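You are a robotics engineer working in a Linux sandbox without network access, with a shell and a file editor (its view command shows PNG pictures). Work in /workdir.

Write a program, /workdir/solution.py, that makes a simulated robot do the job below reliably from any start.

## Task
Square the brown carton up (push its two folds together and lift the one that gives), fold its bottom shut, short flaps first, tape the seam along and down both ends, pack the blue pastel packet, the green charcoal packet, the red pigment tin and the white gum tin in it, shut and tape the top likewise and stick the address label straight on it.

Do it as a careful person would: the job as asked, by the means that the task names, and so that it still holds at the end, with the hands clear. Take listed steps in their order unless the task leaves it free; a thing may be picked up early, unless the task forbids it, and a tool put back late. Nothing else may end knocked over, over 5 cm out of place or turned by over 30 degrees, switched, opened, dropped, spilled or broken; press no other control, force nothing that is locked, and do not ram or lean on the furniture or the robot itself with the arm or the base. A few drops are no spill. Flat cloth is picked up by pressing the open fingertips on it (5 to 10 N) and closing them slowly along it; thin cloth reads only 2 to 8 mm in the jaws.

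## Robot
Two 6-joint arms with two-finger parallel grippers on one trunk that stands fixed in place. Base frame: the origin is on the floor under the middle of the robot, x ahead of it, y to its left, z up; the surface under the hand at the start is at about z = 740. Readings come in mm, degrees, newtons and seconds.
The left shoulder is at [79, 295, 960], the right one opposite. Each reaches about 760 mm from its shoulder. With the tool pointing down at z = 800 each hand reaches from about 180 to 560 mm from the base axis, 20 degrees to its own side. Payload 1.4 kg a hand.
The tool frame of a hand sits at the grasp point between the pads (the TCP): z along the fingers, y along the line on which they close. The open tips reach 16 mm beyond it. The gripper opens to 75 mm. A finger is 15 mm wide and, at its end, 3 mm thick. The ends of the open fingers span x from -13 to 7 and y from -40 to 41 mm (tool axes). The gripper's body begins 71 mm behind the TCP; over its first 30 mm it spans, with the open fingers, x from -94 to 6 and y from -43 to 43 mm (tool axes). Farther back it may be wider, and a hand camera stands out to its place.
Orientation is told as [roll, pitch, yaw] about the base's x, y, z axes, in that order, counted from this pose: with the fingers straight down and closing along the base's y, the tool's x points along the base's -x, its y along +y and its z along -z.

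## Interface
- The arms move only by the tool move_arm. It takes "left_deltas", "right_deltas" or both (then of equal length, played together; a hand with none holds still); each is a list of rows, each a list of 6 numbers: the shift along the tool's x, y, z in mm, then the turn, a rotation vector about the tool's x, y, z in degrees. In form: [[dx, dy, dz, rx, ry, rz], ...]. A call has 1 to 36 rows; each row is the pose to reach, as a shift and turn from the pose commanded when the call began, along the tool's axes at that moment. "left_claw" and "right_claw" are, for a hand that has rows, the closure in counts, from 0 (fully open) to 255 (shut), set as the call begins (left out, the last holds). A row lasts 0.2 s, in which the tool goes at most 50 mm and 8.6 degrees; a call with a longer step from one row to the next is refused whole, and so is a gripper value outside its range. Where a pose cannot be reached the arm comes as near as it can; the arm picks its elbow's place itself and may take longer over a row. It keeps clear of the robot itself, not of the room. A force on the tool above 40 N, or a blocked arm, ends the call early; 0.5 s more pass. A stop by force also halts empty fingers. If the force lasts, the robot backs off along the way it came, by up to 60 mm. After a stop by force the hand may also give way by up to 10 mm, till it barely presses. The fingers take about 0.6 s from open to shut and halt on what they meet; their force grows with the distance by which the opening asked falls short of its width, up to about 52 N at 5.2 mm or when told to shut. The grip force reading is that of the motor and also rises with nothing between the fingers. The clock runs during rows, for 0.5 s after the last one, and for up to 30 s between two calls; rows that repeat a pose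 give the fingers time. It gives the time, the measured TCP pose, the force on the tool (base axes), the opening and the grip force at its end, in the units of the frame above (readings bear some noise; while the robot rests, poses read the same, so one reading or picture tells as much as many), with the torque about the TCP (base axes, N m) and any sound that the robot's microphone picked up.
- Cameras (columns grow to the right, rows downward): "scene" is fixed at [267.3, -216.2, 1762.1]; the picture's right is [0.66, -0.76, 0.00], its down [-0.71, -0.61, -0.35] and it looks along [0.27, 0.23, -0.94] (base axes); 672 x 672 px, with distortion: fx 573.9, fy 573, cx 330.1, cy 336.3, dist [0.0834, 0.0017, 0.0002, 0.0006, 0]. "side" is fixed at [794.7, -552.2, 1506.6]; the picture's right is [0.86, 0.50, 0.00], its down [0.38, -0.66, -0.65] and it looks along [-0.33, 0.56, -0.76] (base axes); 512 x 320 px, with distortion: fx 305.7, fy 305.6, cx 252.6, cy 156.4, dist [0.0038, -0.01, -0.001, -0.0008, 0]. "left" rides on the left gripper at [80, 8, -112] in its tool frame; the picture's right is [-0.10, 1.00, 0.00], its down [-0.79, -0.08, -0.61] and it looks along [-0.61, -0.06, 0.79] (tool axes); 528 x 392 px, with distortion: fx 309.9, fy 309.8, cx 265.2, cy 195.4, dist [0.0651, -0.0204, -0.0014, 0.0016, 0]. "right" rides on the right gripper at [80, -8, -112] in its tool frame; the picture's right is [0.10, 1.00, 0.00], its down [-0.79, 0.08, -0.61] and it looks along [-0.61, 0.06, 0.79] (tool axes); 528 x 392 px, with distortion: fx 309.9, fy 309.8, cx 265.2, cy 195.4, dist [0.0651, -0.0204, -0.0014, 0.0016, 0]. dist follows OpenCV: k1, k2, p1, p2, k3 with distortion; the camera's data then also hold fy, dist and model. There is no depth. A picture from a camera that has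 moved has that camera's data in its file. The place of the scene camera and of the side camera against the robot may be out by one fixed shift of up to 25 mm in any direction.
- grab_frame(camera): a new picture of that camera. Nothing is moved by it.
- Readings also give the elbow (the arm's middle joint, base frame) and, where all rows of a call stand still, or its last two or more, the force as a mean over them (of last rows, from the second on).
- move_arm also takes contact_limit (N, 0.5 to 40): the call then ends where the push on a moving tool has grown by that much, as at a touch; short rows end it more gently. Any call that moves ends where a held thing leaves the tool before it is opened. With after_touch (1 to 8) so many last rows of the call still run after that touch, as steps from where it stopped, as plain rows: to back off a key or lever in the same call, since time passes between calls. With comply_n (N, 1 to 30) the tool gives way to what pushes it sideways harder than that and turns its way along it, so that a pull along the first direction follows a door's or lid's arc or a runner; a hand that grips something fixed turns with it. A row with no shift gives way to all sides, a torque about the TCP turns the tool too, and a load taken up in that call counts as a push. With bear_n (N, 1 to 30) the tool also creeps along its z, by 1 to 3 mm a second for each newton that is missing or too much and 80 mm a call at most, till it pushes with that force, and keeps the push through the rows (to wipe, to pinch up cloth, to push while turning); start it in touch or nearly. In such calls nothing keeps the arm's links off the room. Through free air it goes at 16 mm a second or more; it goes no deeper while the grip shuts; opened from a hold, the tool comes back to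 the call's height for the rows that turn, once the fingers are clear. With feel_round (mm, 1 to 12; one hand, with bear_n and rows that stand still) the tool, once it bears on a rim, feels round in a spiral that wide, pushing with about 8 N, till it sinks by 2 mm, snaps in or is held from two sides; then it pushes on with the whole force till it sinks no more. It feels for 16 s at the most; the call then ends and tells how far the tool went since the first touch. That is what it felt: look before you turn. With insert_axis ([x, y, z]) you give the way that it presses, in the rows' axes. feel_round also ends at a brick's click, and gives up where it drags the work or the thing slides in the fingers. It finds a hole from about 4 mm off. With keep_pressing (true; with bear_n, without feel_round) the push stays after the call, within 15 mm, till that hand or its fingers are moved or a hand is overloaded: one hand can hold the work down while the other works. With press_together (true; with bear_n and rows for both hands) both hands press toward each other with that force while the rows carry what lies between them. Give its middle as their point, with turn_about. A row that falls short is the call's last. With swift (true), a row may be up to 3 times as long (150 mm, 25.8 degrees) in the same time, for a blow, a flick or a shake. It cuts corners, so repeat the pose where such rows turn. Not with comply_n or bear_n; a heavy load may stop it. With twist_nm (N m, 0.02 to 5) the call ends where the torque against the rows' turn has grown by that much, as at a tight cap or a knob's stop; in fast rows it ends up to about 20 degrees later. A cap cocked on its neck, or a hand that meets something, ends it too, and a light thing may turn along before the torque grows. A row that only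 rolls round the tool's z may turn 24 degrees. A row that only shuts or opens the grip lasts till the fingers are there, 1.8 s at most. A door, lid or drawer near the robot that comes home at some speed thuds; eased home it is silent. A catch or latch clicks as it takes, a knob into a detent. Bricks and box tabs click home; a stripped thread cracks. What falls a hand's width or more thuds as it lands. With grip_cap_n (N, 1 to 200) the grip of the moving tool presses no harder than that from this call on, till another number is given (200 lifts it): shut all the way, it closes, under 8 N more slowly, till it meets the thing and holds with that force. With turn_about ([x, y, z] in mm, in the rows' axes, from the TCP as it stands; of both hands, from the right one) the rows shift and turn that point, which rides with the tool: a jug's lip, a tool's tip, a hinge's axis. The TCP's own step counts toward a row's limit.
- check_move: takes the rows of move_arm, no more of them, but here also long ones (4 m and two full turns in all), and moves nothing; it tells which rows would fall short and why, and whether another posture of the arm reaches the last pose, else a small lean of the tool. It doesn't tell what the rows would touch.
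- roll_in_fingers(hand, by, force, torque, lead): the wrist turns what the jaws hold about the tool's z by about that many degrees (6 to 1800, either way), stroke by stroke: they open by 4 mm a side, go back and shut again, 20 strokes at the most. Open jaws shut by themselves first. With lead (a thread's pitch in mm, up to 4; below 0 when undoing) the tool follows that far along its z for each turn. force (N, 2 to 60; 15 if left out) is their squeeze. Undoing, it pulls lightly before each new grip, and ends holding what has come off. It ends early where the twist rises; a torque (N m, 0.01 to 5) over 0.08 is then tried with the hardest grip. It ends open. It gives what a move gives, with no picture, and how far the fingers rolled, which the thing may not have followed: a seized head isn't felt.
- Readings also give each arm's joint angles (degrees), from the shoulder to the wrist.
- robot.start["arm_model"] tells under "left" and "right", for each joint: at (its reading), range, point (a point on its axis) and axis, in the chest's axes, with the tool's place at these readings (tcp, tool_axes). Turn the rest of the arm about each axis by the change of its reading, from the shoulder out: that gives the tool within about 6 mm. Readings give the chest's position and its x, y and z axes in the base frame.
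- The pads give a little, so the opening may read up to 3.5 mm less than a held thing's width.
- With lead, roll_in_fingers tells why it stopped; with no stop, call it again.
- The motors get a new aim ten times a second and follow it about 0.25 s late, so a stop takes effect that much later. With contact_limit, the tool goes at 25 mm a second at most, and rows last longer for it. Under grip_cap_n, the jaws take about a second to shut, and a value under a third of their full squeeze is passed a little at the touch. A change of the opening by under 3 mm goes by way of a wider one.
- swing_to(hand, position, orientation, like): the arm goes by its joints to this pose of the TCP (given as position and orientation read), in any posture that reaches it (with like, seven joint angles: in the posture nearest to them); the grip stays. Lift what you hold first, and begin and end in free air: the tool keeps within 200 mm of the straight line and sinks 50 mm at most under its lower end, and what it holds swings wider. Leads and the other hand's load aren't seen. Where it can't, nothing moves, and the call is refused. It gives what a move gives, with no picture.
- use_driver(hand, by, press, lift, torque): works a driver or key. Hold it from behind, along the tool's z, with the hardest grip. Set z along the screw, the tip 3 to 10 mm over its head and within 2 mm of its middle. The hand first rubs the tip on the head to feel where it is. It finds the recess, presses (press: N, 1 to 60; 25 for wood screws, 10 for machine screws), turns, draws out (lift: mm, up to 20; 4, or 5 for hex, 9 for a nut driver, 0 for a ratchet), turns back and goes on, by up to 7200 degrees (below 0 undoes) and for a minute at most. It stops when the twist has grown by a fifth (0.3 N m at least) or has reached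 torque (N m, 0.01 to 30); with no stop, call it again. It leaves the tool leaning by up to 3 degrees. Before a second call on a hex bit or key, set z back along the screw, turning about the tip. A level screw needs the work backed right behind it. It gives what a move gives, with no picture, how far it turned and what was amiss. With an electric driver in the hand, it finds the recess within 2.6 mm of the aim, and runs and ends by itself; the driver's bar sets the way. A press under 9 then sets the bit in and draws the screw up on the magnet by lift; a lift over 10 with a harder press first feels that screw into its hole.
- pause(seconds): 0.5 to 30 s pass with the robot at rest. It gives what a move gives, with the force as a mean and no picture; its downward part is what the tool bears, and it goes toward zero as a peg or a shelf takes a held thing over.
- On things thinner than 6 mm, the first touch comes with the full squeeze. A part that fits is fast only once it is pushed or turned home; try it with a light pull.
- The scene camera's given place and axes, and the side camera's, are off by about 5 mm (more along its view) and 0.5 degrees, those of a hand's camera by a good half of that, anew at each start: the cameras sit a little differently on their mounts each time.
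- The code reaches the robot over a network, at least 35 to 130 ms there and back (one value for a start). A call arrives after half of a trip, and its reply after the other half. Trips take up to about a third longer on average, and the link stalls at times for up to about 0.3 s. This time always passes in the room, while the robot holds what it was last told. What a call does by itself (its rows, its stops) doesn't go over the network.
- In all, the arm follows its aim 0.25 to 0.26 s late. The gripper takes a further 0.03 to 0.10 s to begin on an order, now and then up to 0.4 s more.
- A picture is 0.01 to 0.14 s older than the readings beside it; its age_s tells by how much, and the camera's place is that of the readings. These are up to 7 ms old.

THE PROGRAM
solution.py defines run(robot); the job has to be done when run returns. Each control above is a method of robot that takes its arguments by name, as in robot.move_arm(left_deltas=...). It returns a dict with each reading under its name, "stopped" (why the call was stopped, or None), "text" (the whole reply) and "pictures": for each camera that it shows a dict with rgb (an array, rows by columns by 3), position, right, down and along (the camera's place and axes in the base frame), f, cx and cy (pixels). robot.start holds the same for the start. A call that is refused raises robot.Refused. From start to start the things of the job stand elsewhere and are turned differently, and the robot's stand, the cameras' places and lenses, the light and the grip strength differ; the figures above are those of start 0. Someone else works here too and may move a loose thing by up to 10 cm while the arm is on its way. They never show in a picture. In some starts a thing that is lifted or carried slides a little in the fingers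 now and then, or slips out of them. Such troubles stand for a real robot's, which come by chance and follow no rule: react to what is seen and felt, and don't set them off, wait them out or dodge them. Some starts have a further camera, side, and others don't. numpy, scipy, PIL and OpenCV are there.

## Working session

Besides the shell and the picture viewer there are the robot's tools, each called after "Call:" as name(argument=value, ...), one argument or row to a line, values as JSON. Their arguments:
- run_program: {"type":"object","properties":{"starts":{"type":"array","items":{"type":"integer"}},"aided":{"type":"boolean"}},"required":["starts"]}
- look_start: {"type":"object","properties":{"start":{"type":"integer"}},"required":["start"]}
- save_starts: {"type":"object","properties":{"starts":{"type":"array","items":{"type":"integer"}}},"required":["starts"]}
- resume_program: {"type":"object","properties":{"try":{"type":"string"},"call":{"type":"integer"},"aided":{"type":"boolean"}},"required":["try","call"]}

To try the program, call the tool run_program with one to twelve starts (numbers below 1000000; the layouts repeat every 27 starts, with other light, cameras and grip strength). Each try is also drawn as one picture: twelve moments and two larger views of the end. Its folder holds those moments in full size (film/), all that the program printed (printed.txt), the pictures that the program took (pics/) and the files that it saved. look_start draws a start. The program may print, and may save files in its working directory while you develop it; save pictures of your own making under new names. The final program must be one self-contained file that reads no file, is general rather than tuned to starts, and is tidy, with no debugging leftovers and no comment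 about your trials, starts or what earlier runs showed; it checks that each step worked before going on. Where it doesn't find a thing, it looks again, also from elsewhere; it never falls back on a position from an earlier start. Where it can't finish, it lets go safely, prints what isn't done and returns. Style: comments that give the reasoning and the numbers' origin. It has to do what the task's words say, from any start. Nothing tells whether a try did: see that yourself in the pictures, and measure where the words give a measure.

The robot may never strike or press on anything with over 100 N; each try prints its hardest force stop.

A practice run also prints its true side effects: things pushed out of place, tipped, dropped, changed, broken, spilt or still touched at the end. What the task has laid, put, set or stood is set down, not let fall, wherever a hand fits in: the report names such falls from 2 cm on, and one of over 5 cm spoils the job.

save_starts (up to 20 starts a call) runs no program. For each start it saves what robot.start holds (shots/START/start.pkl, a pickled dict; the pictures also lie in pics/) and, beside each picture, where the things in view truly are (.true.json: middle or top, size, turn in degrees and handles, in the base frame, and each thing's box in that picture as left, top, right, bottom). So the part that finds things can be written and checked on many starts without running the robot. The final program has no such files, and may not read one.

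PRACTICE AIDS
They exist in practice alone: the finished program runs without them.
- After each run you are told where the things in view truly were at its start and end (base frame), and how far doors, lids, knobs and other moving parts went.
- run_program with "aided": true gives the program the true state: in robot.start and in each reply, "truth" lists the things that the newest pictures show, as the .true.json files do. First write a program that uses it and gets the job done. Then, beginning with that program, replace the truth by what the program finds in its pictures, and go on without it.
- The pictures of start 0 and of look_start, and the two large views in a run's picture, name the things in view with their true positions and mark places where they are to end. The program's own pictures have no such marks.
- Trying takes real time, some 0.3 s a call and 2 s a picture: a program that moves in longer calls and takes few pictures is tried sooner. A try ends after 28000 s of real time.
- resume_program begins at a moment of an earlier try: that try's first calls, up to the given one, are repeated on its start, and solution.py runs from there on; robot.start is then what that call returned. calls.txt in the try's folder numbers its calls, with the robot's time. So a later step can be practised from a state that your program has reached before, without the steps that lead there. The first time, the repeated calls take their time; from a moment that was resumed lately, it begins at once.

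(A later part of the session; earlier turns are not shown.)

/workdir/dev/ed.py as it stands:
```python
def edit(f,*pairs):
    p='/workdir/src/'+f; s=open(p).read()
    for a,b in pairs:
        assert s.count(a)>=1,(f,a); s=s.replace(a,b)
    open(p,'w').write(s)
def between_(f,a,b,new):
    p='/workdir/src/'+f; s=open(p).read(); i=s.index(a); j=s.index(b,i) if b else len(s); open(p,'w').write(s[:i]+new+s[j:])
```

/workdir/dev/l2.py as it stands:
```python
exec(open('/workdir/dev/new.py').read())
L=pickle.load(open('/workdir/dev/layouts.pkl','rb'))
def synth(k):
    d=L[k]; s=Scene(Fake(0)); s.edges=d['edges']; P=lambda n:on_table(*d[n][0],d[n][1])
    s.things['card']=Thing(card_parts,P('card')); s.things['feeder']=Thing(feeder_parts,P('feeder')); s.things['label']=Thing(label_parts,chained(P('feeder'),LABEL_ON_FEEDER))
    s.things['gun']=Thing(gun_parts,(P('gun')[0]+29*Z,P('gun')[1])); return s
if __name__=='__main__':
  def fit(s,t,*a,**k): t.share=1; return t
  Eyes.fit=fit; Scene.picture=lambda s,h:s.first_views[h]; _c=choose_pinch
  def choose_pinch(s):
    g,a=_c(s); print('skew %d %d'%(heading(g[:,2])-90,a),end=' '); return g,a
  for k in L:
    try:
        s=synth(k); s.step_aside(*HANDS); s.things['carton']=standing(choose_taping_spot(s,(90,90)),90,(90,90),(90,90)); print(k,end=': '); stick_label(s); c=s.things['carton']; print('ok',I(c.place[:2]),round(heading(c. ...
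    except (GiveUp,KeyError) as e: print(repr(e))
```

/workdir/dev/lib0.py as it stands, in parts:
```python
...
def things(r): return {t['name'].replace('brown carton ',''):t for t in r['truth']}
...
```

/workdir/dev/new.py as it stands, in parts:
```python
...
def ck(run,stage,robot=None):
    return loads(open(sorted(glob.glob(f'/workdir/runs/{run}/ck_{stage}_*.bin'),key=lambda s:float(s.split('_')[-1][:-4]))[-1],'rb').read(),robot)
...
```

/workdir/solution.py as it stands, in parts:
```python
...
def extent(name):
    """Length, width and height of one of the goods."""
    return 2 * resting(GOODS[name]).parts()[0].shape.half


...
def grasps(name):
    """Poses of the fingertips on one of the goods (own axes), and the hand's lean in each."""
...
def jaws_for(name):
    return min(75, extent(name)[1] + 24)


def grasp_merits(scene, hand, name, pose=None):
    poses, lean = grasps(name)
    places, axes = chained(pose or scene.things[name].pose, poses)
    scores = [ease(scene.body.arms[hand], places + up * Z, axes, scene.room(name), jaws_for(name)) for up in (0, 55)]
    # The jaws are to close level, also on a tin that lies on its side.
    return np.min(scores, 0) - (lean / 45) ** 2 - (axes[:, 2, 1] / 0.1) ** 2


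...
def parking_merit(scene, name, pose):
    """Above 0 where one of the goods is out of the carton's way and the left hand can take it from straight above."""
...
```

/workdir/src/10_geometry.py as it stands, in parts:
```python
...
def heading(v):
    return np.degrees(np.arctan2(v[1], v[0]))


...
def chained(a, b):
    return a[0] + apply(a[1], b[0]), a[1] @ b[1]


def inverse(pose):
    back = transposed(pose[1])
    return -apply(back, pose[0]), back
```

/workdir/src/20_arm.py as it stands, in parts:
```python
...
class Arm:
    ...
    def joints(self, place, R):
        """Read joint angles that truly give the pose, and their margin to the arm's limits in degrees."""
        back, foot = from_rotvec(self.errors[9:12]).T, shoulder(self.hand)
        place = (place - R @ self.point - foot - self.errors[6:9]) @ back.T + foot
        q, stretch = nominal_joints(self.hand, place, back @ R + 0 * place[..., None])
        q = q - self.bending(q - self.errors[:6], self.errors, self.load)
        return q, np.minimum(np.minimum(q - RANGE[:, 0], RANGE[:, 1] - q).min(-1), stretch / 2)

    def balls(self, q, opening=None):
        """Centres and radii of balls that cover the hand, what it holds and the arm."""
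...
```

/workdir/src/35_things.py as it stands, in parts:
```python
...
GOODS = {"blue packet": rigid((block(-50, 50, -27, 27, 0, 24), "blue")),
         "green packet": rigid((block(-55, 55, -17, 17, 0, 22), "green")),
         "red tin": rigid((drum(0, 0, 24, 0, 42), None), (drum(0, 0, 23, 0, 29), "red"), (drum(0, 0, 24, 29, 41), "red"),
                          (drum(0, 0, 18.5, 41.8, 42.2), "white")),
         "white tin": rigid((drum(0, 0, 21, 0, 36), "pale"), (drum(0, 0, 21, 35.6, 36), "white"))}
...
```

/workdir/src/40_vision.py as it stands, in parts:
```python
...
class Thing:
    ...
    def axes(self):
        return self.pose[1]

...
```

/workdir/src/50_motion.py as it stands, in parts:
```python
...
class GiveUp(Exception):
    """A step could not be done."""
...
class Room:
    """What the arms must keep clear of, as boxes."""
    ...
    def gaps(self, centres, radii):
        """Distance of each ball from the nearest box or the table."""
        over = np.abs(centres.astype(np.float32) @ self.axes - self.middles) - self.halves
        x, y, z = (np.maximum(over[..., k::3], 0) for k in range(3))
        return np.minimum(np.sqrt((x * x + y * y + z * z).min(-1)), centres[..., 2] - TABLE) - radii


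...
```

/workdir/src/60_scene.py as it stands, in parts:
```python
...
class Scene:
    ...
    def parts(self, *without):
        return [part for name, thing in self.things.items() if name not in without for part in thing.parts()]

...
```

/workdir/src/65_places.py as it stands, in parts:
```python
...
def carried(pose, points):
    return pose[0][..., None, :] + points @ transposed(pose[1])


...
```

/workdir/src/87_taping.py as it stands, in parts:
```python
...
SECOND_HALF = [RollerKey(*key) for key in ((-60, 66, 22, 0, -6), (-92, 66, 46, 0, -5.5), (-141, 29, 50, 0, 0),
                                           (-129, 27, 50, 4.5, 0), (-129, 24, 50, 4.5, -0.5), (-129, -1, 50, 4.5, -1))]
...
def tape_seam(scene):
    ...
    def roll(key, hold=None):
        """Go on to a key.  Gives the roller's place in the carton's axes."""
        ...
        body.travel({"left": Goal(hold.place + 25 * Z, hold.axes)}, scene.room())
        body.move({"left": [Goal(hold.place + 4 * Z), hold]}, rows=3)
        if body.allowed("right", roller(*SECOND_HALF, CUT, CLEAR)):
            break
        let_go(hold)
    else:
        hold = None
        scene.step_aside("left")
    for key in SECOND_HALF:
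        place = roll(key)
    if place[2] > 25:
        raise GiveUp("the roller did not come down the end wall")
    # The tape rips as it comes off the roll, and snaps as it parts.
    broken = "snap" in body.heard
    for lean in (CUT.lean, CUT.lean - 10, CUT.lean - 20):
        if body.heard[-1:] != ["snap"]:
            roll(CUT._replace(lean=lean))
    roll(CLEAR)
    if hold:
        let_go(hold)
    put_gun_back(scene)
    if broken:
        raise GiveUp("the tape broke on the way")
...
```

View /workdir/v/a.png

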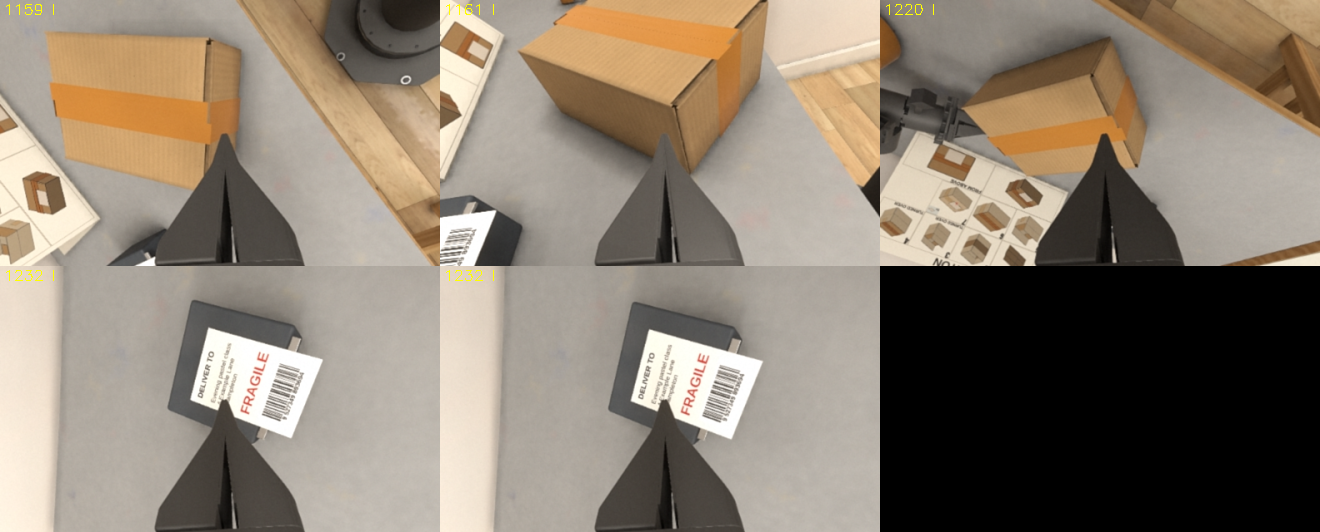

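```bash
cd /workdir; python - <<'E'
exec(open('/workdir/dev/ed.py').read())
edit('87_taping.py',('''    for key in SECOND_HALF:
        place = roll(key)
    if place[2] > 25:
        raise GiveUp("the roller did not come down the end wall")
    # The tape rips as it comes off the roll, and snaps as it parts.
    broken = "snap" in body.heard
''','''    for key in SECOND_HALF[:-1]:
        roll(key)
    # The tape rips as it comes off the roll, and snaps as it parts.  On the last stretch it is far enough down to do so.
    broken = "snap" in body.heard
    if roll(SECOND_HALF[-1])[2] > 25:
        raise GiveUp("the roller did not come down the end wall")
'''))
E
cat dev/new.py; cat src/55_choosing.py src/65_places.py; grep -aE '!|> |checkpoint' runs/081_start59/log.txt | cut -c1-120
```

```text
import glob,pickle,json,time,sys,os
RESUME={}; NOLOG=1
for f_ in sorted(glob.glob('/workdir/src/*.py'))+['/workdir/dev/harness.py']: exec(compile(open(f_).read(),f_,'exec'))
np.set_printoptions(precision=2,suppress=True,linewidth=170)
def log(*a): print(*a)
def cam_of(p):
    U,_,V=np.linalg.svd(np.array([p['right'],p['down'],p['along']]).T); return np.array(p['position'],float),U@V
def draw(view,m,scale=1):
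    im=np.ascontiguousarray(view.rgb[...,::-1]).copy(); im[~view.free]=im[~view.free]*.6+np.array([60,0,0])
    im=cv2.resize(im,None,fx=scale,fy=scale,interpolation=cv2.INTER_CUBIC)
    if m is not None:
        for p,v in zip(*m.points): cv2.circle(im,tuple(((p+.5)*scale-.5).round().astype(int)),1,(0,255,0) if v>.4 else (0,0,255),-1)
        cv2.putText(im,'%.2f'%m.share,(5,20),0,.6,(0,255,255),2)
    return im
def sheet(ims,cols,name='v/a.png',w=None):
    if w: ims=[cv2.resize(i,(w,int(w*i.shape[0]/i.shape[1])),interpolation=cv2.INTER_AREA) for i in ims]
    ims=ims+[0*ims[0]]*(-len(ims)%cols); cv2.imwrite('/workdir/'+name,np.vstack([np.hstack(ims[i:i+cols]) for i in range(0,len(ims),cols)]))
def ori(o): return Rotation.from_euler('xyz',o,degrees=True).as_matrix()@DOWN
def load36(k,arms):
    d=pickle.load(open(f'/workdir/runs/036_start{k}/data.pkl','rb'))
    V=[View(e['pic'],arms[e['h']],np.array(e['r'][e['h']+'_joint angles'])[JOINTS],75) for e in d['D']]
    return V,{t['name']:t for e in [d['start']]+[e['g'] for e in d['D']] for t in e['truth']}
def ck(run,stage,robot=None):
    return loads(open(sorted(glob.glob(f'/workdir/runs/{run}/ck_{stage}_*.bin'),key=lambda s:float(s.split('_')[-1][:-4]))[-1],'rb').read(),robot)
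def saved(run): return loads(open(f'/workdir/runs/{run}/views.bin','rb').read())
class Fake:
    """ideal robot without a world, for trying the planning"""
    Refused=RuntimeError
    def __init__(s,k=0,start=None):
        s.start=start or pickle.load(open(f'/workdir/shots/{k}/start.pkl','rb')); s.r=dict(s.start,stopped=None); s.t=0
        s.cmd={h:np.array(s.start[h+'_joint angles'])[JOINTS] for h in HANDS}; s.trace=[]
    def move_arm(s,**k):
        for h in HANDS:
            if h+'_deltas' in k:
                rows=np.array(k[h+'_deltas']); n=len(rows); c=nominal_chain(h,s.cmd[h]); P=stepped((c.place,c.axes),rows)
                s.cmd[h]=q=nominal_joints(h,P[0][-1],P[1][-1])[0]; s.r[h+'_joint angles']=np.insert(q,2,0)
            if h+'_claw' in k: s.r[h+'_opening']=75*(1-k[h+'_claw']/255); s.r[h+'_gripper_force']=20
        s.t+=.2*n+.6; return dict(s.r)
    def check_move(s,**k): return {'text':''}
    def swing_to(s,**k): return dict(s.r)
    def pause(s,seconds): s.t+=seconds; return dict(s.r)
    def grab_frame(s,camera): return s.start
def crop(v,cam,c,r,S=420,m=None):
    px,d=v.project(cam,np.array(c,float)); h=r*v.focal[0]/d
    M=np.array([[S/2/h,0,S/2-px[0]*S/2/h],[0,S/2/h,S/2-px[1]*S/2/h]])
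    im=cv2.warpAffine(np.ascontiguousarray(v.rgb[...,::-1]),M,(S,S),flags=cv2.INTER_CUBIC)
    if m is not None:
        for p,w in zip(*m.points): cv2.circle(im,tuple((M[:,:2]@p+M[:,2]).round().astype(int)),2,(0,255,0) if w>.4 else (255,0,255),-1)
        cv2.putText(im,'%.2f'%m.share,(5,20),0,.6,(0,255,255),2)
    return im
def load37(k):
    V,T=saved(f'037_start{k}'); arms={h:Arm(h) for h in HANDS}; E=Eyes(arms)
    arms['left'].errors,arms['right'].errors,E.cov=pickle.load(open(f'/workdir/dev/cal{k}.pkl','rb')); return V,T,E


# ---------------------------------------------------------------- choosing postures

def cone(direction, spread, count=9000):
    """Orientations whose fingers point within so many degrees of a direction, and a liking that is -1 at the rim."""
    share, round_it, roll = np.random.default_rng(0).random((3, count))
    return axes_from(direction, vec(1, 2, 3)) @ rz(360 * round_it) @ about(0, spread * share ** 0.5) @ rz(360 * roll), -share


def flat_on(choices, normal):
    """The orientations of a cone, rolled so that both open fingertips touch a face; those side by side are liked best."""
    axes, liking = choices
    fingers = axes[:, :, 2]
    across = unit(np.cross(fingers, normal))
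    across *= np.sign((across * axes[:, :, 1]).sum(1))[:, None]
    return np.stack([np.cross(across, fingers), across, fingers], -1), liking - (across[:, 2] / 0.3) ** 2


def grid(*values):
    return [a.ravel() for a in np.meshgrid(*values, indexing="ij")]


def ease(arm, places, axes, room, opening=0, touching=False):
    """How well the arm takes poses: 0 at best, down to -2 near its limits or the room, and -inf beyond them."""
    q, margin = arm.joints(places, axes)
    able = margin > 1
    centres, radii = arm.balls(q[able], opening)
    # The hand is placed by its tip, so more clearance is wanted the farther a part is from that.
    wanted = np.minimum(1 + 0.06 * norm(centres - arm.pose(q[able])[0][:, None]), 12)
    spare = (room.gaps(centres, radii) / wanted)[:, touching * TIP_BALLS:].min(-1) - 1
    score = np.full(margin.shape, -np.inf)
    score[able] = np.where(spare > 0, np.minimum(margin[able] / 10, 1) + np.minimum(spare, 1) - 2, -np.inf)
    return score


def best_of(scores, what):
    if not np.isfinite(scores).any():
        raise GiveUp(f"no posture was found to {what}")
    return np.unravel_index(np.argmax(scores), np.shape(scores))


def steer(arm, places, rooms, cones):
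    """Orientations, as steady as may be, in which the fingertips alone touch each of the places in turn."""
    layers = []
    for place, room, (choices, liking) in zip(places, rooms, cones):
        score = ease(arm, place, choices, room, touching=True) + liking
        best_of(score, f"bring the {arm.hand} fingertips to {place.round()}")
        kept = np.argsort(-score)[:min(900, np.isfinite(score).sum())]
        # A turn of 10 degrees between two places, of the tool or of the wrist's joints, weighs as much as 0.3 of ease.
        marks = np.c_[2 * choices[kept].reshape(-1, 9), arm.joints(place, choices[kept])[0][:, 3:] / 45]
        total, source = score[kept], None
        if layers:
            before = layers[-1]
            steps = before[2][:, None] - cdist(before[1], marks, "sqeuclidean")
            total, source = total + steps.max(0), steps.argmax(0)
        layers.append((choices[kept], marks, total, source))
    k, way = np.argmax(layers[-1][2]), []
    for kept, _, _, source in layers[::-1]:
        way.insert(0, kept[k])
        k = None if source is None else source[k]
    return way


def fence(place, away):
    """A wall through the place that keeps a hand from going the given (level) way, where the other hand works."""
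    return Part(block(0, 200, -150, 150, -500, 600), (place, rz(heading(away))), None)


# ---------------------------------------------------------------- where to work

def free_plan(outlines, edges=(0, 1000)):
    """A function that tells how far points are from the convex hulls of the outlines and from the table's edges."""
    free = ((PLAN[..., 0] > edges[0]) & (PLAN[..., 1] < edges[1])).astype(np.uint8)
    for points in outlines:
        cv2.fillConvexPoly(free, cv2.convexHull(((points - PLAN[0, 0])[:, 1::-1] / CELL).round().astype(np.int32)), 0)
    distances = CELL * cv2.distanceTransform(free, cv2.DIST_L2, 5)

    def gap(points):
        cells = ((points - PLAN[0, 0])[..., :2] / CELL).round().astype(int).clip(0, np.array(free.shape) - 1)
        return distances[cells[..., 0], cells[..., 1]]
    return gap


def on_table(x, y, yaw):
    return np.stack(np.broadcast_arrays(x, y, TABLE), -1), rz(yaw)


def carried(pose, points):
    return pose[0][..., None, :] + points @ transposed(pose[1])


# The outline of the flat carton, and of that with room for a fingertip beside each fold.
FLAT_OUTLINE = vec(*[(x, y, 0) for x in np.linspace(-120, 290, 18) for y in (-137, 137)],
                   *[(x, y, 0) for x in (-120, 290) for y in np.linspace(-137, 137, 12)])
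SQUARING_OUTLINE = np.vstack([FLAT_OUTLINE, [(x, y, 0) for x in (-175, 325) for y in (-40, 0, 40)]])
FOOTPRINT = block(-124, 124, -89, 89, 0, 1).corners


def squaring_merit(scene, poses):
    """How well the flat carton lies for both hands, and so that the right one can get at its bottom flaps after."""
    (x, y, _), yaw = poses[0].T, heading(poses[1][:, :, 0].T)
    others, arms = scene.parts("carton", *GOODS), scene.body.arms
    model = Thing(lying_carton_parts, (ORIGIN, np.eye(3)), SOUGHT["carton"][0].shape)
    clear = free_plan([corners_of(part) for part in others])(carried(poses, SQUARING_OUTLINE)).min(-1)
    # Leaning outward, a gripper's body comes down low beside the carton.
    hands = np.min([ease(arms[hand], *chained(poses, fold_goal(model, hand, angle, out=out)[:2]), Room(others), touching=True)
                    for hand in HANDS for angle, out in ((0, 17), (0, 0), (85, 0))], 0)
    starts = [[part[0] for part in swing_up(squared(model), model.pose, along, 40)] for along in (-30, 0, 30)]
    lifting = np.max([ease(arms["right"], *chained(poses, start), Room(others)) for start in starts], 0)
    return (np.minimum(clear - 22, 0) / 10 + np.minimum(x - max(430, scene.edges[0] + 75), 0) / 25
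            + hands.clip(min=-6) + lifting.clip(min=-3)
            - ((x - 440) / 70) ** 2 - ((y + 70) / 75) ** 2 - ((yaw + 88) / 14) ** 2)


def choose_places(scene):
    """Where the carton is squared, folded and taped, and where the left hand can reach down into it."""
    spots = on_table(*grid(np.arange(380, 500, 6.0), np.arange(-160, 30, 8.0), np.arange(-100, -69, 3.0)))
    k = np.argmax(squaring_merit(scene, spots))
    scene.squaring_spot = spots[0][k], spots[1][k]
    scene.taping_spots = [choose_taping_spot(scene, lower) for lower in ((0, 0), (90, 90))]
    # Pointing straight down, the left hand reaches 470 mm from its shoulder; its end wall lies 120 mm nearer.
    x = max(390, scene.edges[0] + 92)
    scene.packing_spot, scene.folding_spot = (on_table(x, 300 - np.sqrt(max(0, reach ** 2 - (x - 60) ** 2)), -90)
                                              for reach in (440, 520))


def carton_zones(scene):
    """The parts of the table that the carton is going to pass over."""
    squaring = np.vstack([carried(pose, SQUARING_OUTLINE) for pose in (scene.squaring_spot, scene.things["carton"].pose)])
    spots = scene.folding_spot, scene.packing_spot, *scene.taping_spots
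    working = np.vstack([carried(pose, FOOTPRINT) for pose in spots])
    return [squaring, working] if scene.things["carton"].build is lying_carton_parts else [working]
66.8 == checkpoint 00
66.8 > shift_good left green packet
114.8 > shift_good left blue packet
137.6 > shift_good left white tin
164.3 > shift_good left red tin
191.5 == checkpoint 01
191.5 > drag carton 6
216.6 > press_open 142
257.1 == checkpoint 02
289.3 == checkpoint 03
289.3 > carry_carton
315.9 > spread_long_flaps
342.3 > crease
380.5 == checkpoint 04
380.5 > carry_carton
406.6 > carry_carton
433.1 > crease
470.4 == checkpoint 05
470.4 > tape_seam
470.4 > ready_gun
470.4 > take_gun
488.5 > put_gun
498.3 > take_gun
600.0 > put_gun
635.6 == checkpoint 06
635.6 > carry_carton
664.0 > carry_carton 10
694.8 > carry_carton 10
727.8 == checkpoint 07
727.8 > recover
735.4 > recover
741.5 > recover
747.7 > recover
```

```bash
cd /workdir; cat > dev/t28.py <<'E'
exec(open('/workdir/dev/new.py').read())
s=ck('081_start59','07')
print('pack spot',s.packing_spot[0],s.edges)
for n,t in s.things.items(): print(n,t.place,heading(t.axes[:,0]))
arm=s.body.arms['left']
for name in GOODS:
    poses,lean=grasps(name); m=grasp_merits(s,'left',name)
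    print(name,'park',parking_merit(s,name,s.things[name].pose),'best upright',m[lean<10].max(),'best',m.max(),lean[m.argmax()])
name='blue packet'; poses,lean=grasps(name); places,axes=chained(s.things[name].pose,poses)
for k in np.flatnonzero(lean<10):
    q,mg=arm.joints(places[k],axes[k]); c,r=arm.balls(q,jaws_for(name))
    out=[]
    for n,t in s.things.items():
        if n!=name:
            g=Room(t.parts()).gaps(c,r); i=g.argmin(); out.append((n,round(float(g[i])),int(i)))
    print(k,lean[k],round(float(mg)),round(float(arm.joints(places[k]+55*Z,axes[k])[1])),[o for o in out if o[1]<25])
E
python dev/t28.py; cat src/60_scene.py; grep -n "def slide_to" -A45 src/*.py | cut -d- -f3-
```

```text
pack spot [456.   108.21 740.  ] (np.float64(364.0), np.float64(546.0))
carton [450.74 103.76 794.  ] -88.5232306740045
card [ 804.89 -205.25  740.  ] -99.53947157496289
label [773.83 154.86 815.  ] -55.48456066021159
feeder [795.25 169.6  740.  ] -55.48456066021159
green packet [460. 480. 740.] 180.0
blue packet [460. 370. 740.] 29.999999999999996
white tin [510. 310. 740.] -30.00000000000003
red tin [410. 420. 740.] 119.99999999999999
gun [ 686.33 -514.54  769.  ] 30.975162302307307
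blue packet park 0.039999961853027344 best upright -inf best -inf 60
green packet park 0.20000000298023224 best upright 0.0 best 0.0 0
red tin park 0.03937997668981552 best upright 0.0 best 0.0 0
white tin park 0.4000000059604645 best upright 0.0 best 0.0 0
17 9 52 42 [('carton', 6, 2), ('card', 6, 2), ('label', 6, 2), ('feeder', 6, 2), ('green packet', 6, 2), ('white tin', 4, 10), ('red tin', -2, 15), ('gun', 6, 2)]
18 6 47 38 [('carton', 6, 2), ('card', 6, 2), ('label', 6, 2), ('feeder', 6, 2), ('green packet', 6, 2), ('white tin', 4, 10), ('red tin', -2, 15), ('gun', 6, 2)]
19 3 43 33 [('carton', 6, 2), ('card', 6, 2), ('label', 6, 2), ('feeder', 6, 2), ('green packet', 6, 2), ('white tin', 5, 10), ('red tin', -2, 15), ('gun', 6, 2)]
20 0 38 29 [('carton', 6, 0), ('card', 6, 0), ('label', 6, 0), ('feeder', 6, 0), ('green packet', 6, 0), ('white tin', 5, 18), ('red tin', -2, 15), ('gun', 6, 0)]
21 3 33 24 [('carton', 6, 0), ('card', 6, 0), ('label', 6, 0), ('feeder', 6, 0), ('green packet', 6, 0), ('white tin', 4, 18), ('red tin', -2, 15), ('gun', 6, 0)]
22 6 28 19 [('carton', 6, 0), ('card', 6, 0), ('label', 6, 0), ('feeder', 6, 0), ('green packet', 6, 0), ('white tin', 3, 18), ('red tin', -2, 15), ('gun', 6, 0)]
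23 9 23 14 [('carton', 7, 0), ('card', 7, 0), ('label', 7, 0), ('feeder', 7, 0), ('green packet', 7, 0), ('white tin', 3, 18), ('red tin', -2, 15), ('gun', 7, 0)]
58 9 -41 -41 [('carton', 6, 3), ('card', 6, 3), ('label', 6, 3), ('feeder', 6, 3), ('green packet', 6, 3), ('white tin', 6, 3), ('red tin', -2, 14), ('gun', 6, 3)]
59 6 -41 -41 [('carton', 6, 3), ('card', 6, 3), ('label', 6, 3), ('feeder', 6, 3), ('green packet', 6, 3), ('white tin', 6, 3), ('red tin', -2, 14), ('gun', 6, 3)]
60 3 -40 -40 [('carton', 6, 3), ('card', 6, 3), ('label', 6, 3), ('feeder', 6, 3), ('green packet', 6, 3), ('white tin', 6, 3), ('red tin', -2, 14), ('gun', 6, 3)]
61 0 -39 -39 [('carton', 6, 3), ('card', 6, 3), ('label', 6, 3), ('feeder', 6, 3), ('green packet', 6, 3), ('white tin', 6, 3), ('red tin', -2, 14), ('gun', 6, 3)]
62 3 -39 -39 [('carton', 6, 1), ('card', 6, 1), ('label', 6, 1), ('feeder', 6, 1), ('green packet', 6, 1), ('white tin', 6, 1), ('red tin', -4, 16), ('gun', 6, 1)]
63 6 -38 -38 [('carton', 6, 1), ('card', 6, 1), ('label', 6, 1), ('feeder', 6, 1), ('green packet', 6, 1), ('white tin', 6, 1), ('red tin', -4, 16), ('gun', 6, 1)]
64 9 -38 -38 [('carton', 7, 1), ('card', 7, 1), ('label', 7, 1), ('feeder', 7, 1), ('green packet', 7, 1), ('white tin', 7, 1), ('red tin', -5, 18), ('gun', 7, 1)]


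# ---------------------------------------------------------------- looking

# Joint angles at which an arm waits out of the way, over its own end of the table.
ASIDE = vec(-50, -12, 95, 55, 90, 0)
ORIENTATIONS = cone(-Z, 95, 13000)[0]


def patch(x, y, depth, breadth):
    """A grid of points on the table."""
    return vec(*[(x + i * depth / 2, y + j * breadth / 2, TABLE + 20) for i in (-1, 0, 1) for j in (-1, -0.3, 0.3, 1)])


# Until the things are found, the hands keep out of all the space that they might fill.
UNKNOWN_ROOM = Room([fixed(block(150, 1200, -900, 900, 0, 810)), fixed(block(500, 1200, -300, 500, 0, 830)),
                     fixed(block(640, 1200, -900, 900, 0, 1020))])
CARTON_AREA, GUN_AREA, CARD_AREA = patch(430, -200, 330, 520), patch(450, -530, 380, 200), patch(720, -260, 160, 640)
NEAR_GOODS_AREA, FAR_GOODS_AREA = patch(400, 170, 320, 520), patch(620, 100, 300, 460)
WHOLE_TABLE = [("left", NEAR_GOODS_AREA), ("left", FAR_GOODS_AREA), ("right", CARTON_AREA), ("right", GUN_AREA)]


def resting(build, height=0, shape=()):
    return Thing(build, ((TABLE + height) * Z, np.eye(3)), shape)


# What is searched for: a sample of the thing, and the headings that it may have.
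SOUGHT = {"carton": (resting(lying_carton_parts, 0, [FLAT_CORNER] + [0] * 8), np.arange(-150, -29, 4)),
          "gun": (resting(gun_parts, GUN_HEIGHT), np.arange(-60, 90, 5)),
          "label": (resting(label_parts, 75), np.arange(-175, 0, 6)),
          **{name: (resting(build), np.arange(0, 180, 10) if "packet" in name else [0]) for name, build in GOODS.items()}}


def upright(thing):
    return thing.axes[2, 2] > 0.7


def toppled(tin):
    """The ways in which a tin might lie on its side, about where it is thought to stand."""
    radius, _, middle = tin.parts()[0].shape.half
    return [Thing(tin.build, (tin.place + radius * Z - middle * axes[:, 2], axes)) for axes in rz(np.arange(0, 360, 30)) @ about(1, 90)]


def sliding(thing, shift, turn):
    """The spread of a thing that can only slide and turn on the table."""
    return np.r_[shift, shift, 0, 0, 0, turn, np.zeros(len(thing.shape))]


# A thing in the fingers: its name, the thing as it lay before, the fingertips' pose on it and the width between them.
Held = namedtuple("Held", "name thing grasp width")


class Scene:
    """The robot and all that it knows of the table."""

    def __init__(self, robot):
        self.body = Body(robot)
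        self.eyes = Eyes(self.body.arms)
        self.things = {}
        self.turned_over = False
        self.packed = {}            # the goods that are in the carton, with their places in its axes
        self.in_hand = {}           # for each hand that holds a thing, the Held
        self.lost = {}              # for each hand that has lost a thing, the Held and where the hand was
        self.carton_doubts = []     # other states in which the carton may be, if the present step goes wrong
        self.gun_home = None        # the pose in which the gun lay when it was first taken
        self.dabbing = None         # the right hand's axes for pressing on the label
        self.edges = None           # x of the table's front edge, y of its left edge
        self.rng = np.random.default_rng(0)
        self.first_views = {hand: self.view_of(hand, robot.start) for hand in HANDS}

    def parts(self, *without):
        return [part for name, thing in self.things.items() if name not in without for part in thing.parts()]

    def room(self, *without):
        return Room(self.parts(*without))

    def view_of(self, hand, reply):
        body = self.body
        # The other arm is masked out, but not what it holds.
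        bare = copy(body.arms[other(hand)])
        bare.held = NOTHING
        return View(reply["pictures"][hand], body.arms[hand], body.q(hand), body.opening(hand), bare.balls(body.q(other(hand))))

    def picture(self, hand):
        return self.view_of(hand, self.body.robot.grab_frame(camera=hand))

    def vantage(self, hand, points, room, distances=(230, 420), unlike=()):
        """A free posture, not far off, from which the camera sees the points, and differently from earlier views."""
        body, lens, n = self.body, copy(self.first_views[hand]), len(ORIENTATIONS)
        lens.free = lens.hand_mask(body.opening(hand) + 5) == 0
        arm, axes = body.arms[hand], ORIENTATIONS @ MOUNT[hand][1]
        # The lower half of the picture is mostly filled by the fingers.
        sight = apply(axes, unit(self.rng.uniform((-0.3, -0.4, 1), (0.3, -0.05, 1), (n, 3))))
        eye = points.mean(0) - sight * self.rng.uniform(*distances, (n, 1))
        q, margin = arm.joints(eye + apply(ORIENTATIONS, arm.point - MOUNT[hand][0]), ORIENTATIONS)
        q, eye, axes, sight = (a[(margin > 4) & (sight[:, 2] < -0.45)] for a in (q, eye, axes, sight))
        seen = lens.shows(*lens.project((ORIGIN, np.eye(3)), (points - eye[:, None]) @ axes))
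        merit = -0.5 * sight[:, 2] - np.abs(q - body.drives[hand].aim).max(1) / 250
        if unlike:
            merit += np.min([norm(sight - unit(points.mean(0) - self.eyes.camera(view)[0])).clip(max=0.7)
                             + (norm((q - view.q)[:, :5]) / 60 + 2 * (view.hand != hand)).clip(max=1.3)
                             for view in unlike], 0)
        free = body.gap_function(hand, room, body.drives[other(hand)].aim)
        others = body.arms[other(hand)].balls(body.q(other(hand)))
        best = np.argsort(-merit - 3 * seen.mean(1))[:500]
        best = best[free(q[best]) > 30][:120]
        if not len(best):
            raise GiveUp(f"the {hand} hand finds no place to look from")
        rays = points[:, None] + np.linspace(0.12, 0.9, 14)[:, None] * (eye[best, None, None] - points[:, None])
        clear = (room.gaps(rays, 0).min(-1) > 6) & (ball_gap((rays, np.zeros(14)), others) > 10)
        return q[best[np.argmax(merit[best] + 3 * (seen[best] & clear).mean(1))]]

    def look(self, hand, points, room=None, **wishes):
        room = room or self.room()
        for tries_left in (2, 1, 0):
            try:
                self.body.travel({hand: self.vantage(hand, points, room, **wishes)}, room)
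                return self.picture(hand)
            except GiveUp:
                if not tries_left:
                    raise

    def holds(self, hand):
        # The pads give, so the opening reads up to 3.5 mm less than the width.  A stop can leave empty jaws at any width.
        return -7 < self.body.opening(hand) - self.in_hand[hand].width < 4 and self.body.reply[hand + "_gripper_force"] > 4

    def check_hold(self, hand):
        if not self.holds(hand):
            raise GiveUp(f"the {self.in_hand[hand].name} is not in the fingers")

    def hover(self, name, hand, grasp, height):
        """Bring the open hand to so high over a grasp of a thing, till its camera agrees to within a few mm."""
        for _ in range(4):
            before = self.things[name]
            if not self.confirm(name, hand):
                raise GiveUp(f"the {name} was no longer in its place")
            place, axes = chained(self.things[name].pose, grasp)
            if norm(self.things[name].place - before.place) < 5 and self.things[name].share > 0.55:
                break
            self.body.move({hand: Goal(place + height * Z, axes)}, rows=2)
        return place, axes

    def step_aside(self, *hands):
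        self.body.travel({hand: ASIDE for hand in hands}, self.room())

    def search(self, name, views, learn=False, spread=(7, 5), fallen=False):
        """The thing as a search of the whole table finds it, or None if the views do not show it."""
        sample, yaws = SOUGHT[name]
        spread = sliding(sample, spread[0], spread[1] * (len(yaws) > 1))
        for guess, score in candidates(self.eyes, views, sample, yaws, self.edges, self.parts(name)):
            found = self.eyes.fit(guess, views, spread, learn) if score > 0.3 else guess
            if fallen and "tin" in name and score > 0.3 and found.share < 0.66:
                # A single picture cannot tell a lying tin from a standing one whose outline is partly hidden.
                lying = [self.eyes.fit(tin, views[-3:], sliding(tin, 7, 12)) for tin in toppled(guess) if len(views) > 1]
                found = max([found, *lying], key=lambda tin: tin.share - 0.1 * (not upright(tin)))
            # The plainer its colours stand out, the more of its outline may be hidden.
            if found.share + score / 5 > 0.58:
                return found
        return None

    def hunt(self, name, views, areas, room=None, **wishes):
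        """Search the views for a thing, then further ones of the (hand, area)s till it shows."""
        for hand, area in [*areas, (None, None)]:
            found = views and self.search(name, views, **wishes)
            if found:
                self.things[name] = found
                return
            if hand:
                self.body.travel({other(hand): ASIDE}, room or self.room())
                views.append(self.look(hand, area, room, distances=(280, 480), unlike=views))
        raise GiveUp(f"the {name} was not found")

    def confirm(self, name, *hands):
        """Take a thing's place anew from where the hands are.  False if it had to be looked for from elsewhere."""
        old, views = self.things[name], [self.picture(hand) for hand in hands]
        # Half of a straight outline still fits after a shift along it; of a round one, hardly any does.
        least = 0.25 if old.faint else 0.38 if "tin" in name else 0.5
        found = self.eyes.fit(old, views, sliding(old, 5, 0 if "tin" in name and upright(old) else 4), least=0.8 * least)
        if found.share > least and norm(found.place - old.place) < 14:
            self.things[name], found.faint = found, old.faint
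            return True
        corners = outline_of(old)
        around = patch(*corners.mean(0)[:2], *(np.ptp(corners, axis=0)[:2] + 160))
        views.append(self.look(hands[-1], around, unlike=views))
        self.hunt(name, views, [(hands[0], around), *WHOLE_TABLE], fallen=True)
        self.things[name].faint = norm(self.things[name].place - old.place) < 14
        return False


def survey(scene):
    """Find everything, from postures that differ enough to tell the arms' errors as well."""
    views = list(scene.first_views.values())
    for hand, areas in (("right", [CARTON_AREA] * 3 + [FAR_GOODS_AREA, CARTON_AREA, CARTON_AREA, GUN_AREA, GUN_AREA]),
                        ("left", [NEAR_GOODS_AREA, FAR_GOODS_AREA] * 2 + [CARTON_AREA] * 4)):
        scene.body.travel({other(hand): ASIDE}, UNKNOWN_ROOM)
        for area in areas:
            views.append(scene.look(hand, area, UNKNOWN_ROOM, distances=(330, 520), unlike=views))
    interpret(scene, views)


def find_card(scene, views):
    """The instruction card, which is only an obstacle.  Sunlight can look as white, so the back right alone is searched."""
    back_right, yaws = (scene.edges[0] + 330, 80), np.arange(-111, -68, 3)
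    for hand in (*HANDS[::-1], None):
        feet = candidates(scene.eyes, views, resting(card_foot_parts), yaws, back_right, scene.parts(), 6)
        fits = [scene.eyes.fit(Thing(card_face_parts, foot.pose), views, sliding(foot, 20, 3), least=0.3) for foot, _ in feet]
        found = max(fits, key=lambda fit: fit.share)
        if found.share > 0.38 or not hand:
            return Thing(card_parts, found.pose)
        scene.body.travel({other(hand): ASIDE}, UNKNOWN_ROOM)
        views.append(scene.look(hand, CARD_AREA, UNKNOWN_ROOM, distances=(330, 520), unlike=views))


def interpret(scene, views):
    eyes, things = scene.eyes, scene.things
    # The flat carton is large enough to be found while the cameras' poses are still some degrees off.
    scene.edges = table_edges(eyes, views)[0] + 15, 600
    scene.hunt("carton", views, [("left", CARTON_AREA), ("right", CARTON_AREA)], UNKNOWN_ROOM, learn=True, spread=(20, 5))
    scene.edges = table_edges(eyes, views)
    scene.hunt("gun", views, [("right", GUN_AREA)] * 2, UNKNOWN_ROOM, learn=True)
    things["card"] = find_card(scene, views)
    elsewhere = [("left", FAR_GOODS_AREA), ("left", NEAR_GOODS_AREA), ("right", FAR_GOODS_AREA), ("right", CARTON_AREA)]
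    scene.hunt("label", views, elsewhere, UNKNOWN_ROOM, learn=True)
    things["feeder"] = Thing(feeder_parts, chained(things["label"].pose, inverse(LABEL_ON_FEEDER)))
    for name in GOODS:
        scene.hunt(name, views, elsewhere, UNKNOWN_ROOM)
    things["carton"] = eyes.fit(things["carton"], views, sliding(things["carton"], 5, 2))
src/80_folding.py:71:def slide_to(scene, spot, within):
    """See that the standing carton is square and at the spot, to within so many mm at its ends."""
    for _ in range(3):
        thing = scene.things["carton"]
        poses, skewed = sliding_poses(thing, spot), floppy(thing) and abs(thing.shape[CORNER] - 89) > 5
        if norm(carried(poses[0], FOOTPRINT) - carried(poses[-1], FOOTPRINT)).max() < within and not skewed:
            return
        carry_carton(scene, poses)
        see_carton(scene, flaps=0)


def quarter_turn(thing, spot):
    """Poses in which the carton is lifted just clear of the table, rolled away from the robot, and set down at the spot."""
    corners = carried(inverse(thing.pose), outline_of(thing))
    # It is held still till it has stopped swinging, and then rolled down forward on its edge, which would jam if pushed.
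    rolls, clear = vec((0, 0), *[(roll, 20) for roll in range(0, 61, 15)], *[(70, 15)] * 4, (80, 8), (90, 0)).T
    axes = rz(rolls / 90 * wrap(heading(spot[1][:, 0]) - heading(thing.axes[:, 0]))) @ thing.axes @ about(0, -rolls)
    places = (thing.place + np.outer(ramp(rolls, 0, 70), spot[0] - thing.place)
              - np.outer(np.interp(rolls, [0, 70, 90], [0, 25, 0]), spot[1][:, 1]))
    return list(zip(np.c_[places[:, :2], TABLE + clear - (axes @ corners.T)[:, 2].min(1)], axes))


# How a pair of flaps is creased: which flap each hand takes, and at some of its angles the fingertips' distance
# from the hinge, the hand's lean, how far it may stray from that, and the push that such board needs.
# A crease springs back by over a third, so the short flaps go right in to the wall to lie level afterward.
Creasing = namedtuple("Creasing", "flaps angles radii leans spreads pushes")
SHORT = Creasing({"left": 3, "right": 1}, *vec((0, 64, 35, 45, 1.5), (25, 64, 35, 45, 2), (50, 64, 32, 45, 2.6),
                                               (75, 63, 28, 45, 3.1), (100, 61, 25, 40, 3.7), (125, 58, 20, 30, 4.2),
                                               (150, 58, 12, 22, 4.8), (162, 58, 8, 22, 5)).T)
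# On an upright flap the fingertips sink toward the hinge and lose their leverage, so they begin high on the long ones.
LONG = Creasing({"left": 2, "right": 0}, *vec((0, 71, 45, 70, 2), (15, 71, 45, 70, 4), (30, 70, 45, 70, 6.5),
                                              (45, 67, 45, 70, 7.5), (60, 64, 45, 70, 8), (75, 64, 45, 70, 8.5),
                                              (90, 64, 45, 70, 9)).T)


def folded(thing, creasing, angles):
    shape = thing.shape.copy()
    shape[TOP][list(creasing.flaps.values())] = angles
    return Thing(thing.build, thing.pose, shape)


def spreading_ways(scene, hand, k):
    """The best orientations for a hand to come down inside a long flap and bend it outward, their ease, and the goals."""
    thing, arm, goals = scene.things["carton"], scene.body.arms[hand], []
    choices, score = cone(-Z + 0.8 * SIDE[hand] * Y, 60)
    for angle, gap, up, push in ((0, 24, 45, 0), (0, 24, 0, 0), (0, 0, 0, 1), (-14, 0, 0, 3), (-27, 0, 0, 5)):
```

```bash
cd /workdir; cat >> dev/t28.py <<'E'
for n in GOODS: print(n,extent(n))
for name in('blue packet','green packet'):
  poses,lean=grasps(name); places,axes=chained(s.things[name].pose,poses)
  q,mg=arm.joints(places[20],axes[20]); c,r=arm.balls(q,jaws_for(name)); l=carried(inverse(s.things[name].pose),c)
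  print(np.c_[l,r][l[:,2]-r<60].round())
E
python dev/t28.py | tail -62; cat dev/g8.py
```

```text
63 6 -38 -38 [('carton', 6, 1), ('card', 6, 1), ('label', 6, 1), ('feeder', 6, 1), ('green packet', 6, 1), ('white tin', 6, 1), ('red tin', -4, 16), ('gun', 6, 1)]
64 9 -38 -38 [('carton', 7, 1), ('card', 7, 1), ('label', 7, 1), ('feeder', 7, 1), ('green packet', 7, 1), ('white tin', 7, 1), ('red tin', -5, 18), ('gun', 7, 1)]
blue packet [100.  54.  24.]
green packet [110.  34.  22.]
red tin [48. 48. 42.]
white tin [42. 42. 36.]
[[  3. -39.   9.   3.]
 [  3.  40.   9.   3.]
 [ -4. -39.   9.   3.]
 [ -4.  40.   9.   3.]
 [ 15. -40.  19.   4.]
 [ 15.  41.  19.   4.]
 [  6. -40.  19.   4.]
 [  6.  41.  19.   4.]
 [ -3. -40.  19.   4.]
 [ -3.  41.  19.   4.]
 [ 29. -41.  33.   5.]
 [ 29.  42.  33.   5.]
 [ 13. -41.  33.   5.]
 [ 13.  42.  33.   5.]
 [ -2. -41.  33.   5.]
 [ -2.  42.  33.   5.]
 [ 42. -44.  48.   8.]
 [ 42.  45.  48.   8.]
 [ 21. -44.  48.   8.]
 [ 21.  45.  48.   8.]
 [  1. -44.  48.   8.]
 [  1.  45.  48.   8.]
 [ 68. -47.  64.  11.]
 [ 68.  48.  64.  11.]
 [ 36. -47.  64.  11.]
 [ 36.  48.  64.  11.]
 [  4. -47.  64.  11.]
 [  4.  48.  64.  11.]]
[[  3. -31.   9.   3.]
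 [  3.  31.   9.   3.]
 [ -4. -31.   9.   3.]
 [ -4.  31.   9.   3.]
 [ 15. -32.  19.   4.]
 [ 15.  32.  19.   4.]
 [  6. -32.  19.   4.]
 [  6.  32.  19.   4.]
 [ -3. -32.  19.   4.]
 [ -3.  32.  19.   4.]
 [ 29. -33.  33.   5.]
 [ 29.  33.  33.   5.]
 [ 13. -33.  33.   5.]
 [ 13.  33.  33.   5.]
 [ -2. -33.  33.   5.]
 [ -2.  33.  33.   5.]
 [ 42. -36.  48.   8.]
 [ 42.  36.  48.   8.]
 [ 21. -36.  48.   8.]
 [ 21.  36.  48.   8.]
 [  1. -36.  48.   8.]
 [  1.  36.  48.   8.]
 [ 68. -39.  64.  11.]
 [ 68.  39.  64.  11.]
 [ 36. -39.  64.  11.]
 [ 36.  39.  64.  11.]
 [  4. -39.  64.  11.]
 [  4.  39.  64.  11.]]
__name__='x'; exec(open('/workdir/dev/l2.py').read())
# whole job on an ideal robot
def fit(s,t,*a,**k): t.share=1; return t
Eyes.fit=fit; Scene.picture=lambda s,h:s.first_views[h]; Scene.holds=lambda s,h:True; log=lambda *a:None
_q=Body.q; Body.q=lambda s,h:s.drives[h].aim if hasattr(s,'drives') else _q(s,h); tape_shows=check_room=lambda *a:True
def dry(k,run):
    f=Fake(k); s=ck(run,'00',f)
    for h in HANDS: f.cmd[h]=s.body.drives[h].sent
    f.r=dict(s.body.reply); s.in_hand={}; s.lost={}; Drive.sure=True; Thing.faint=False; s.carton_doubts=[]; s.packed={}; choose_places(s)
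    global stand_up; _m=Fake.move_arm
    def mv(s,**k):
        r=_m(s,**k)
        for h in HANDS: r[h+'_opening']=max(r[h+'_opening'],2)
        return r
    Fake.move_arm=mv
    for name,step,*d in JOB[1:]:
        t=time.time(); attempt(s,step,*d); print(name,round(f.t),round(time.time()-t),end='; ')
    return s
s=dry(0,'064_start21'); s.carton_doubts=[s.things['carton']]; recover(s)
```

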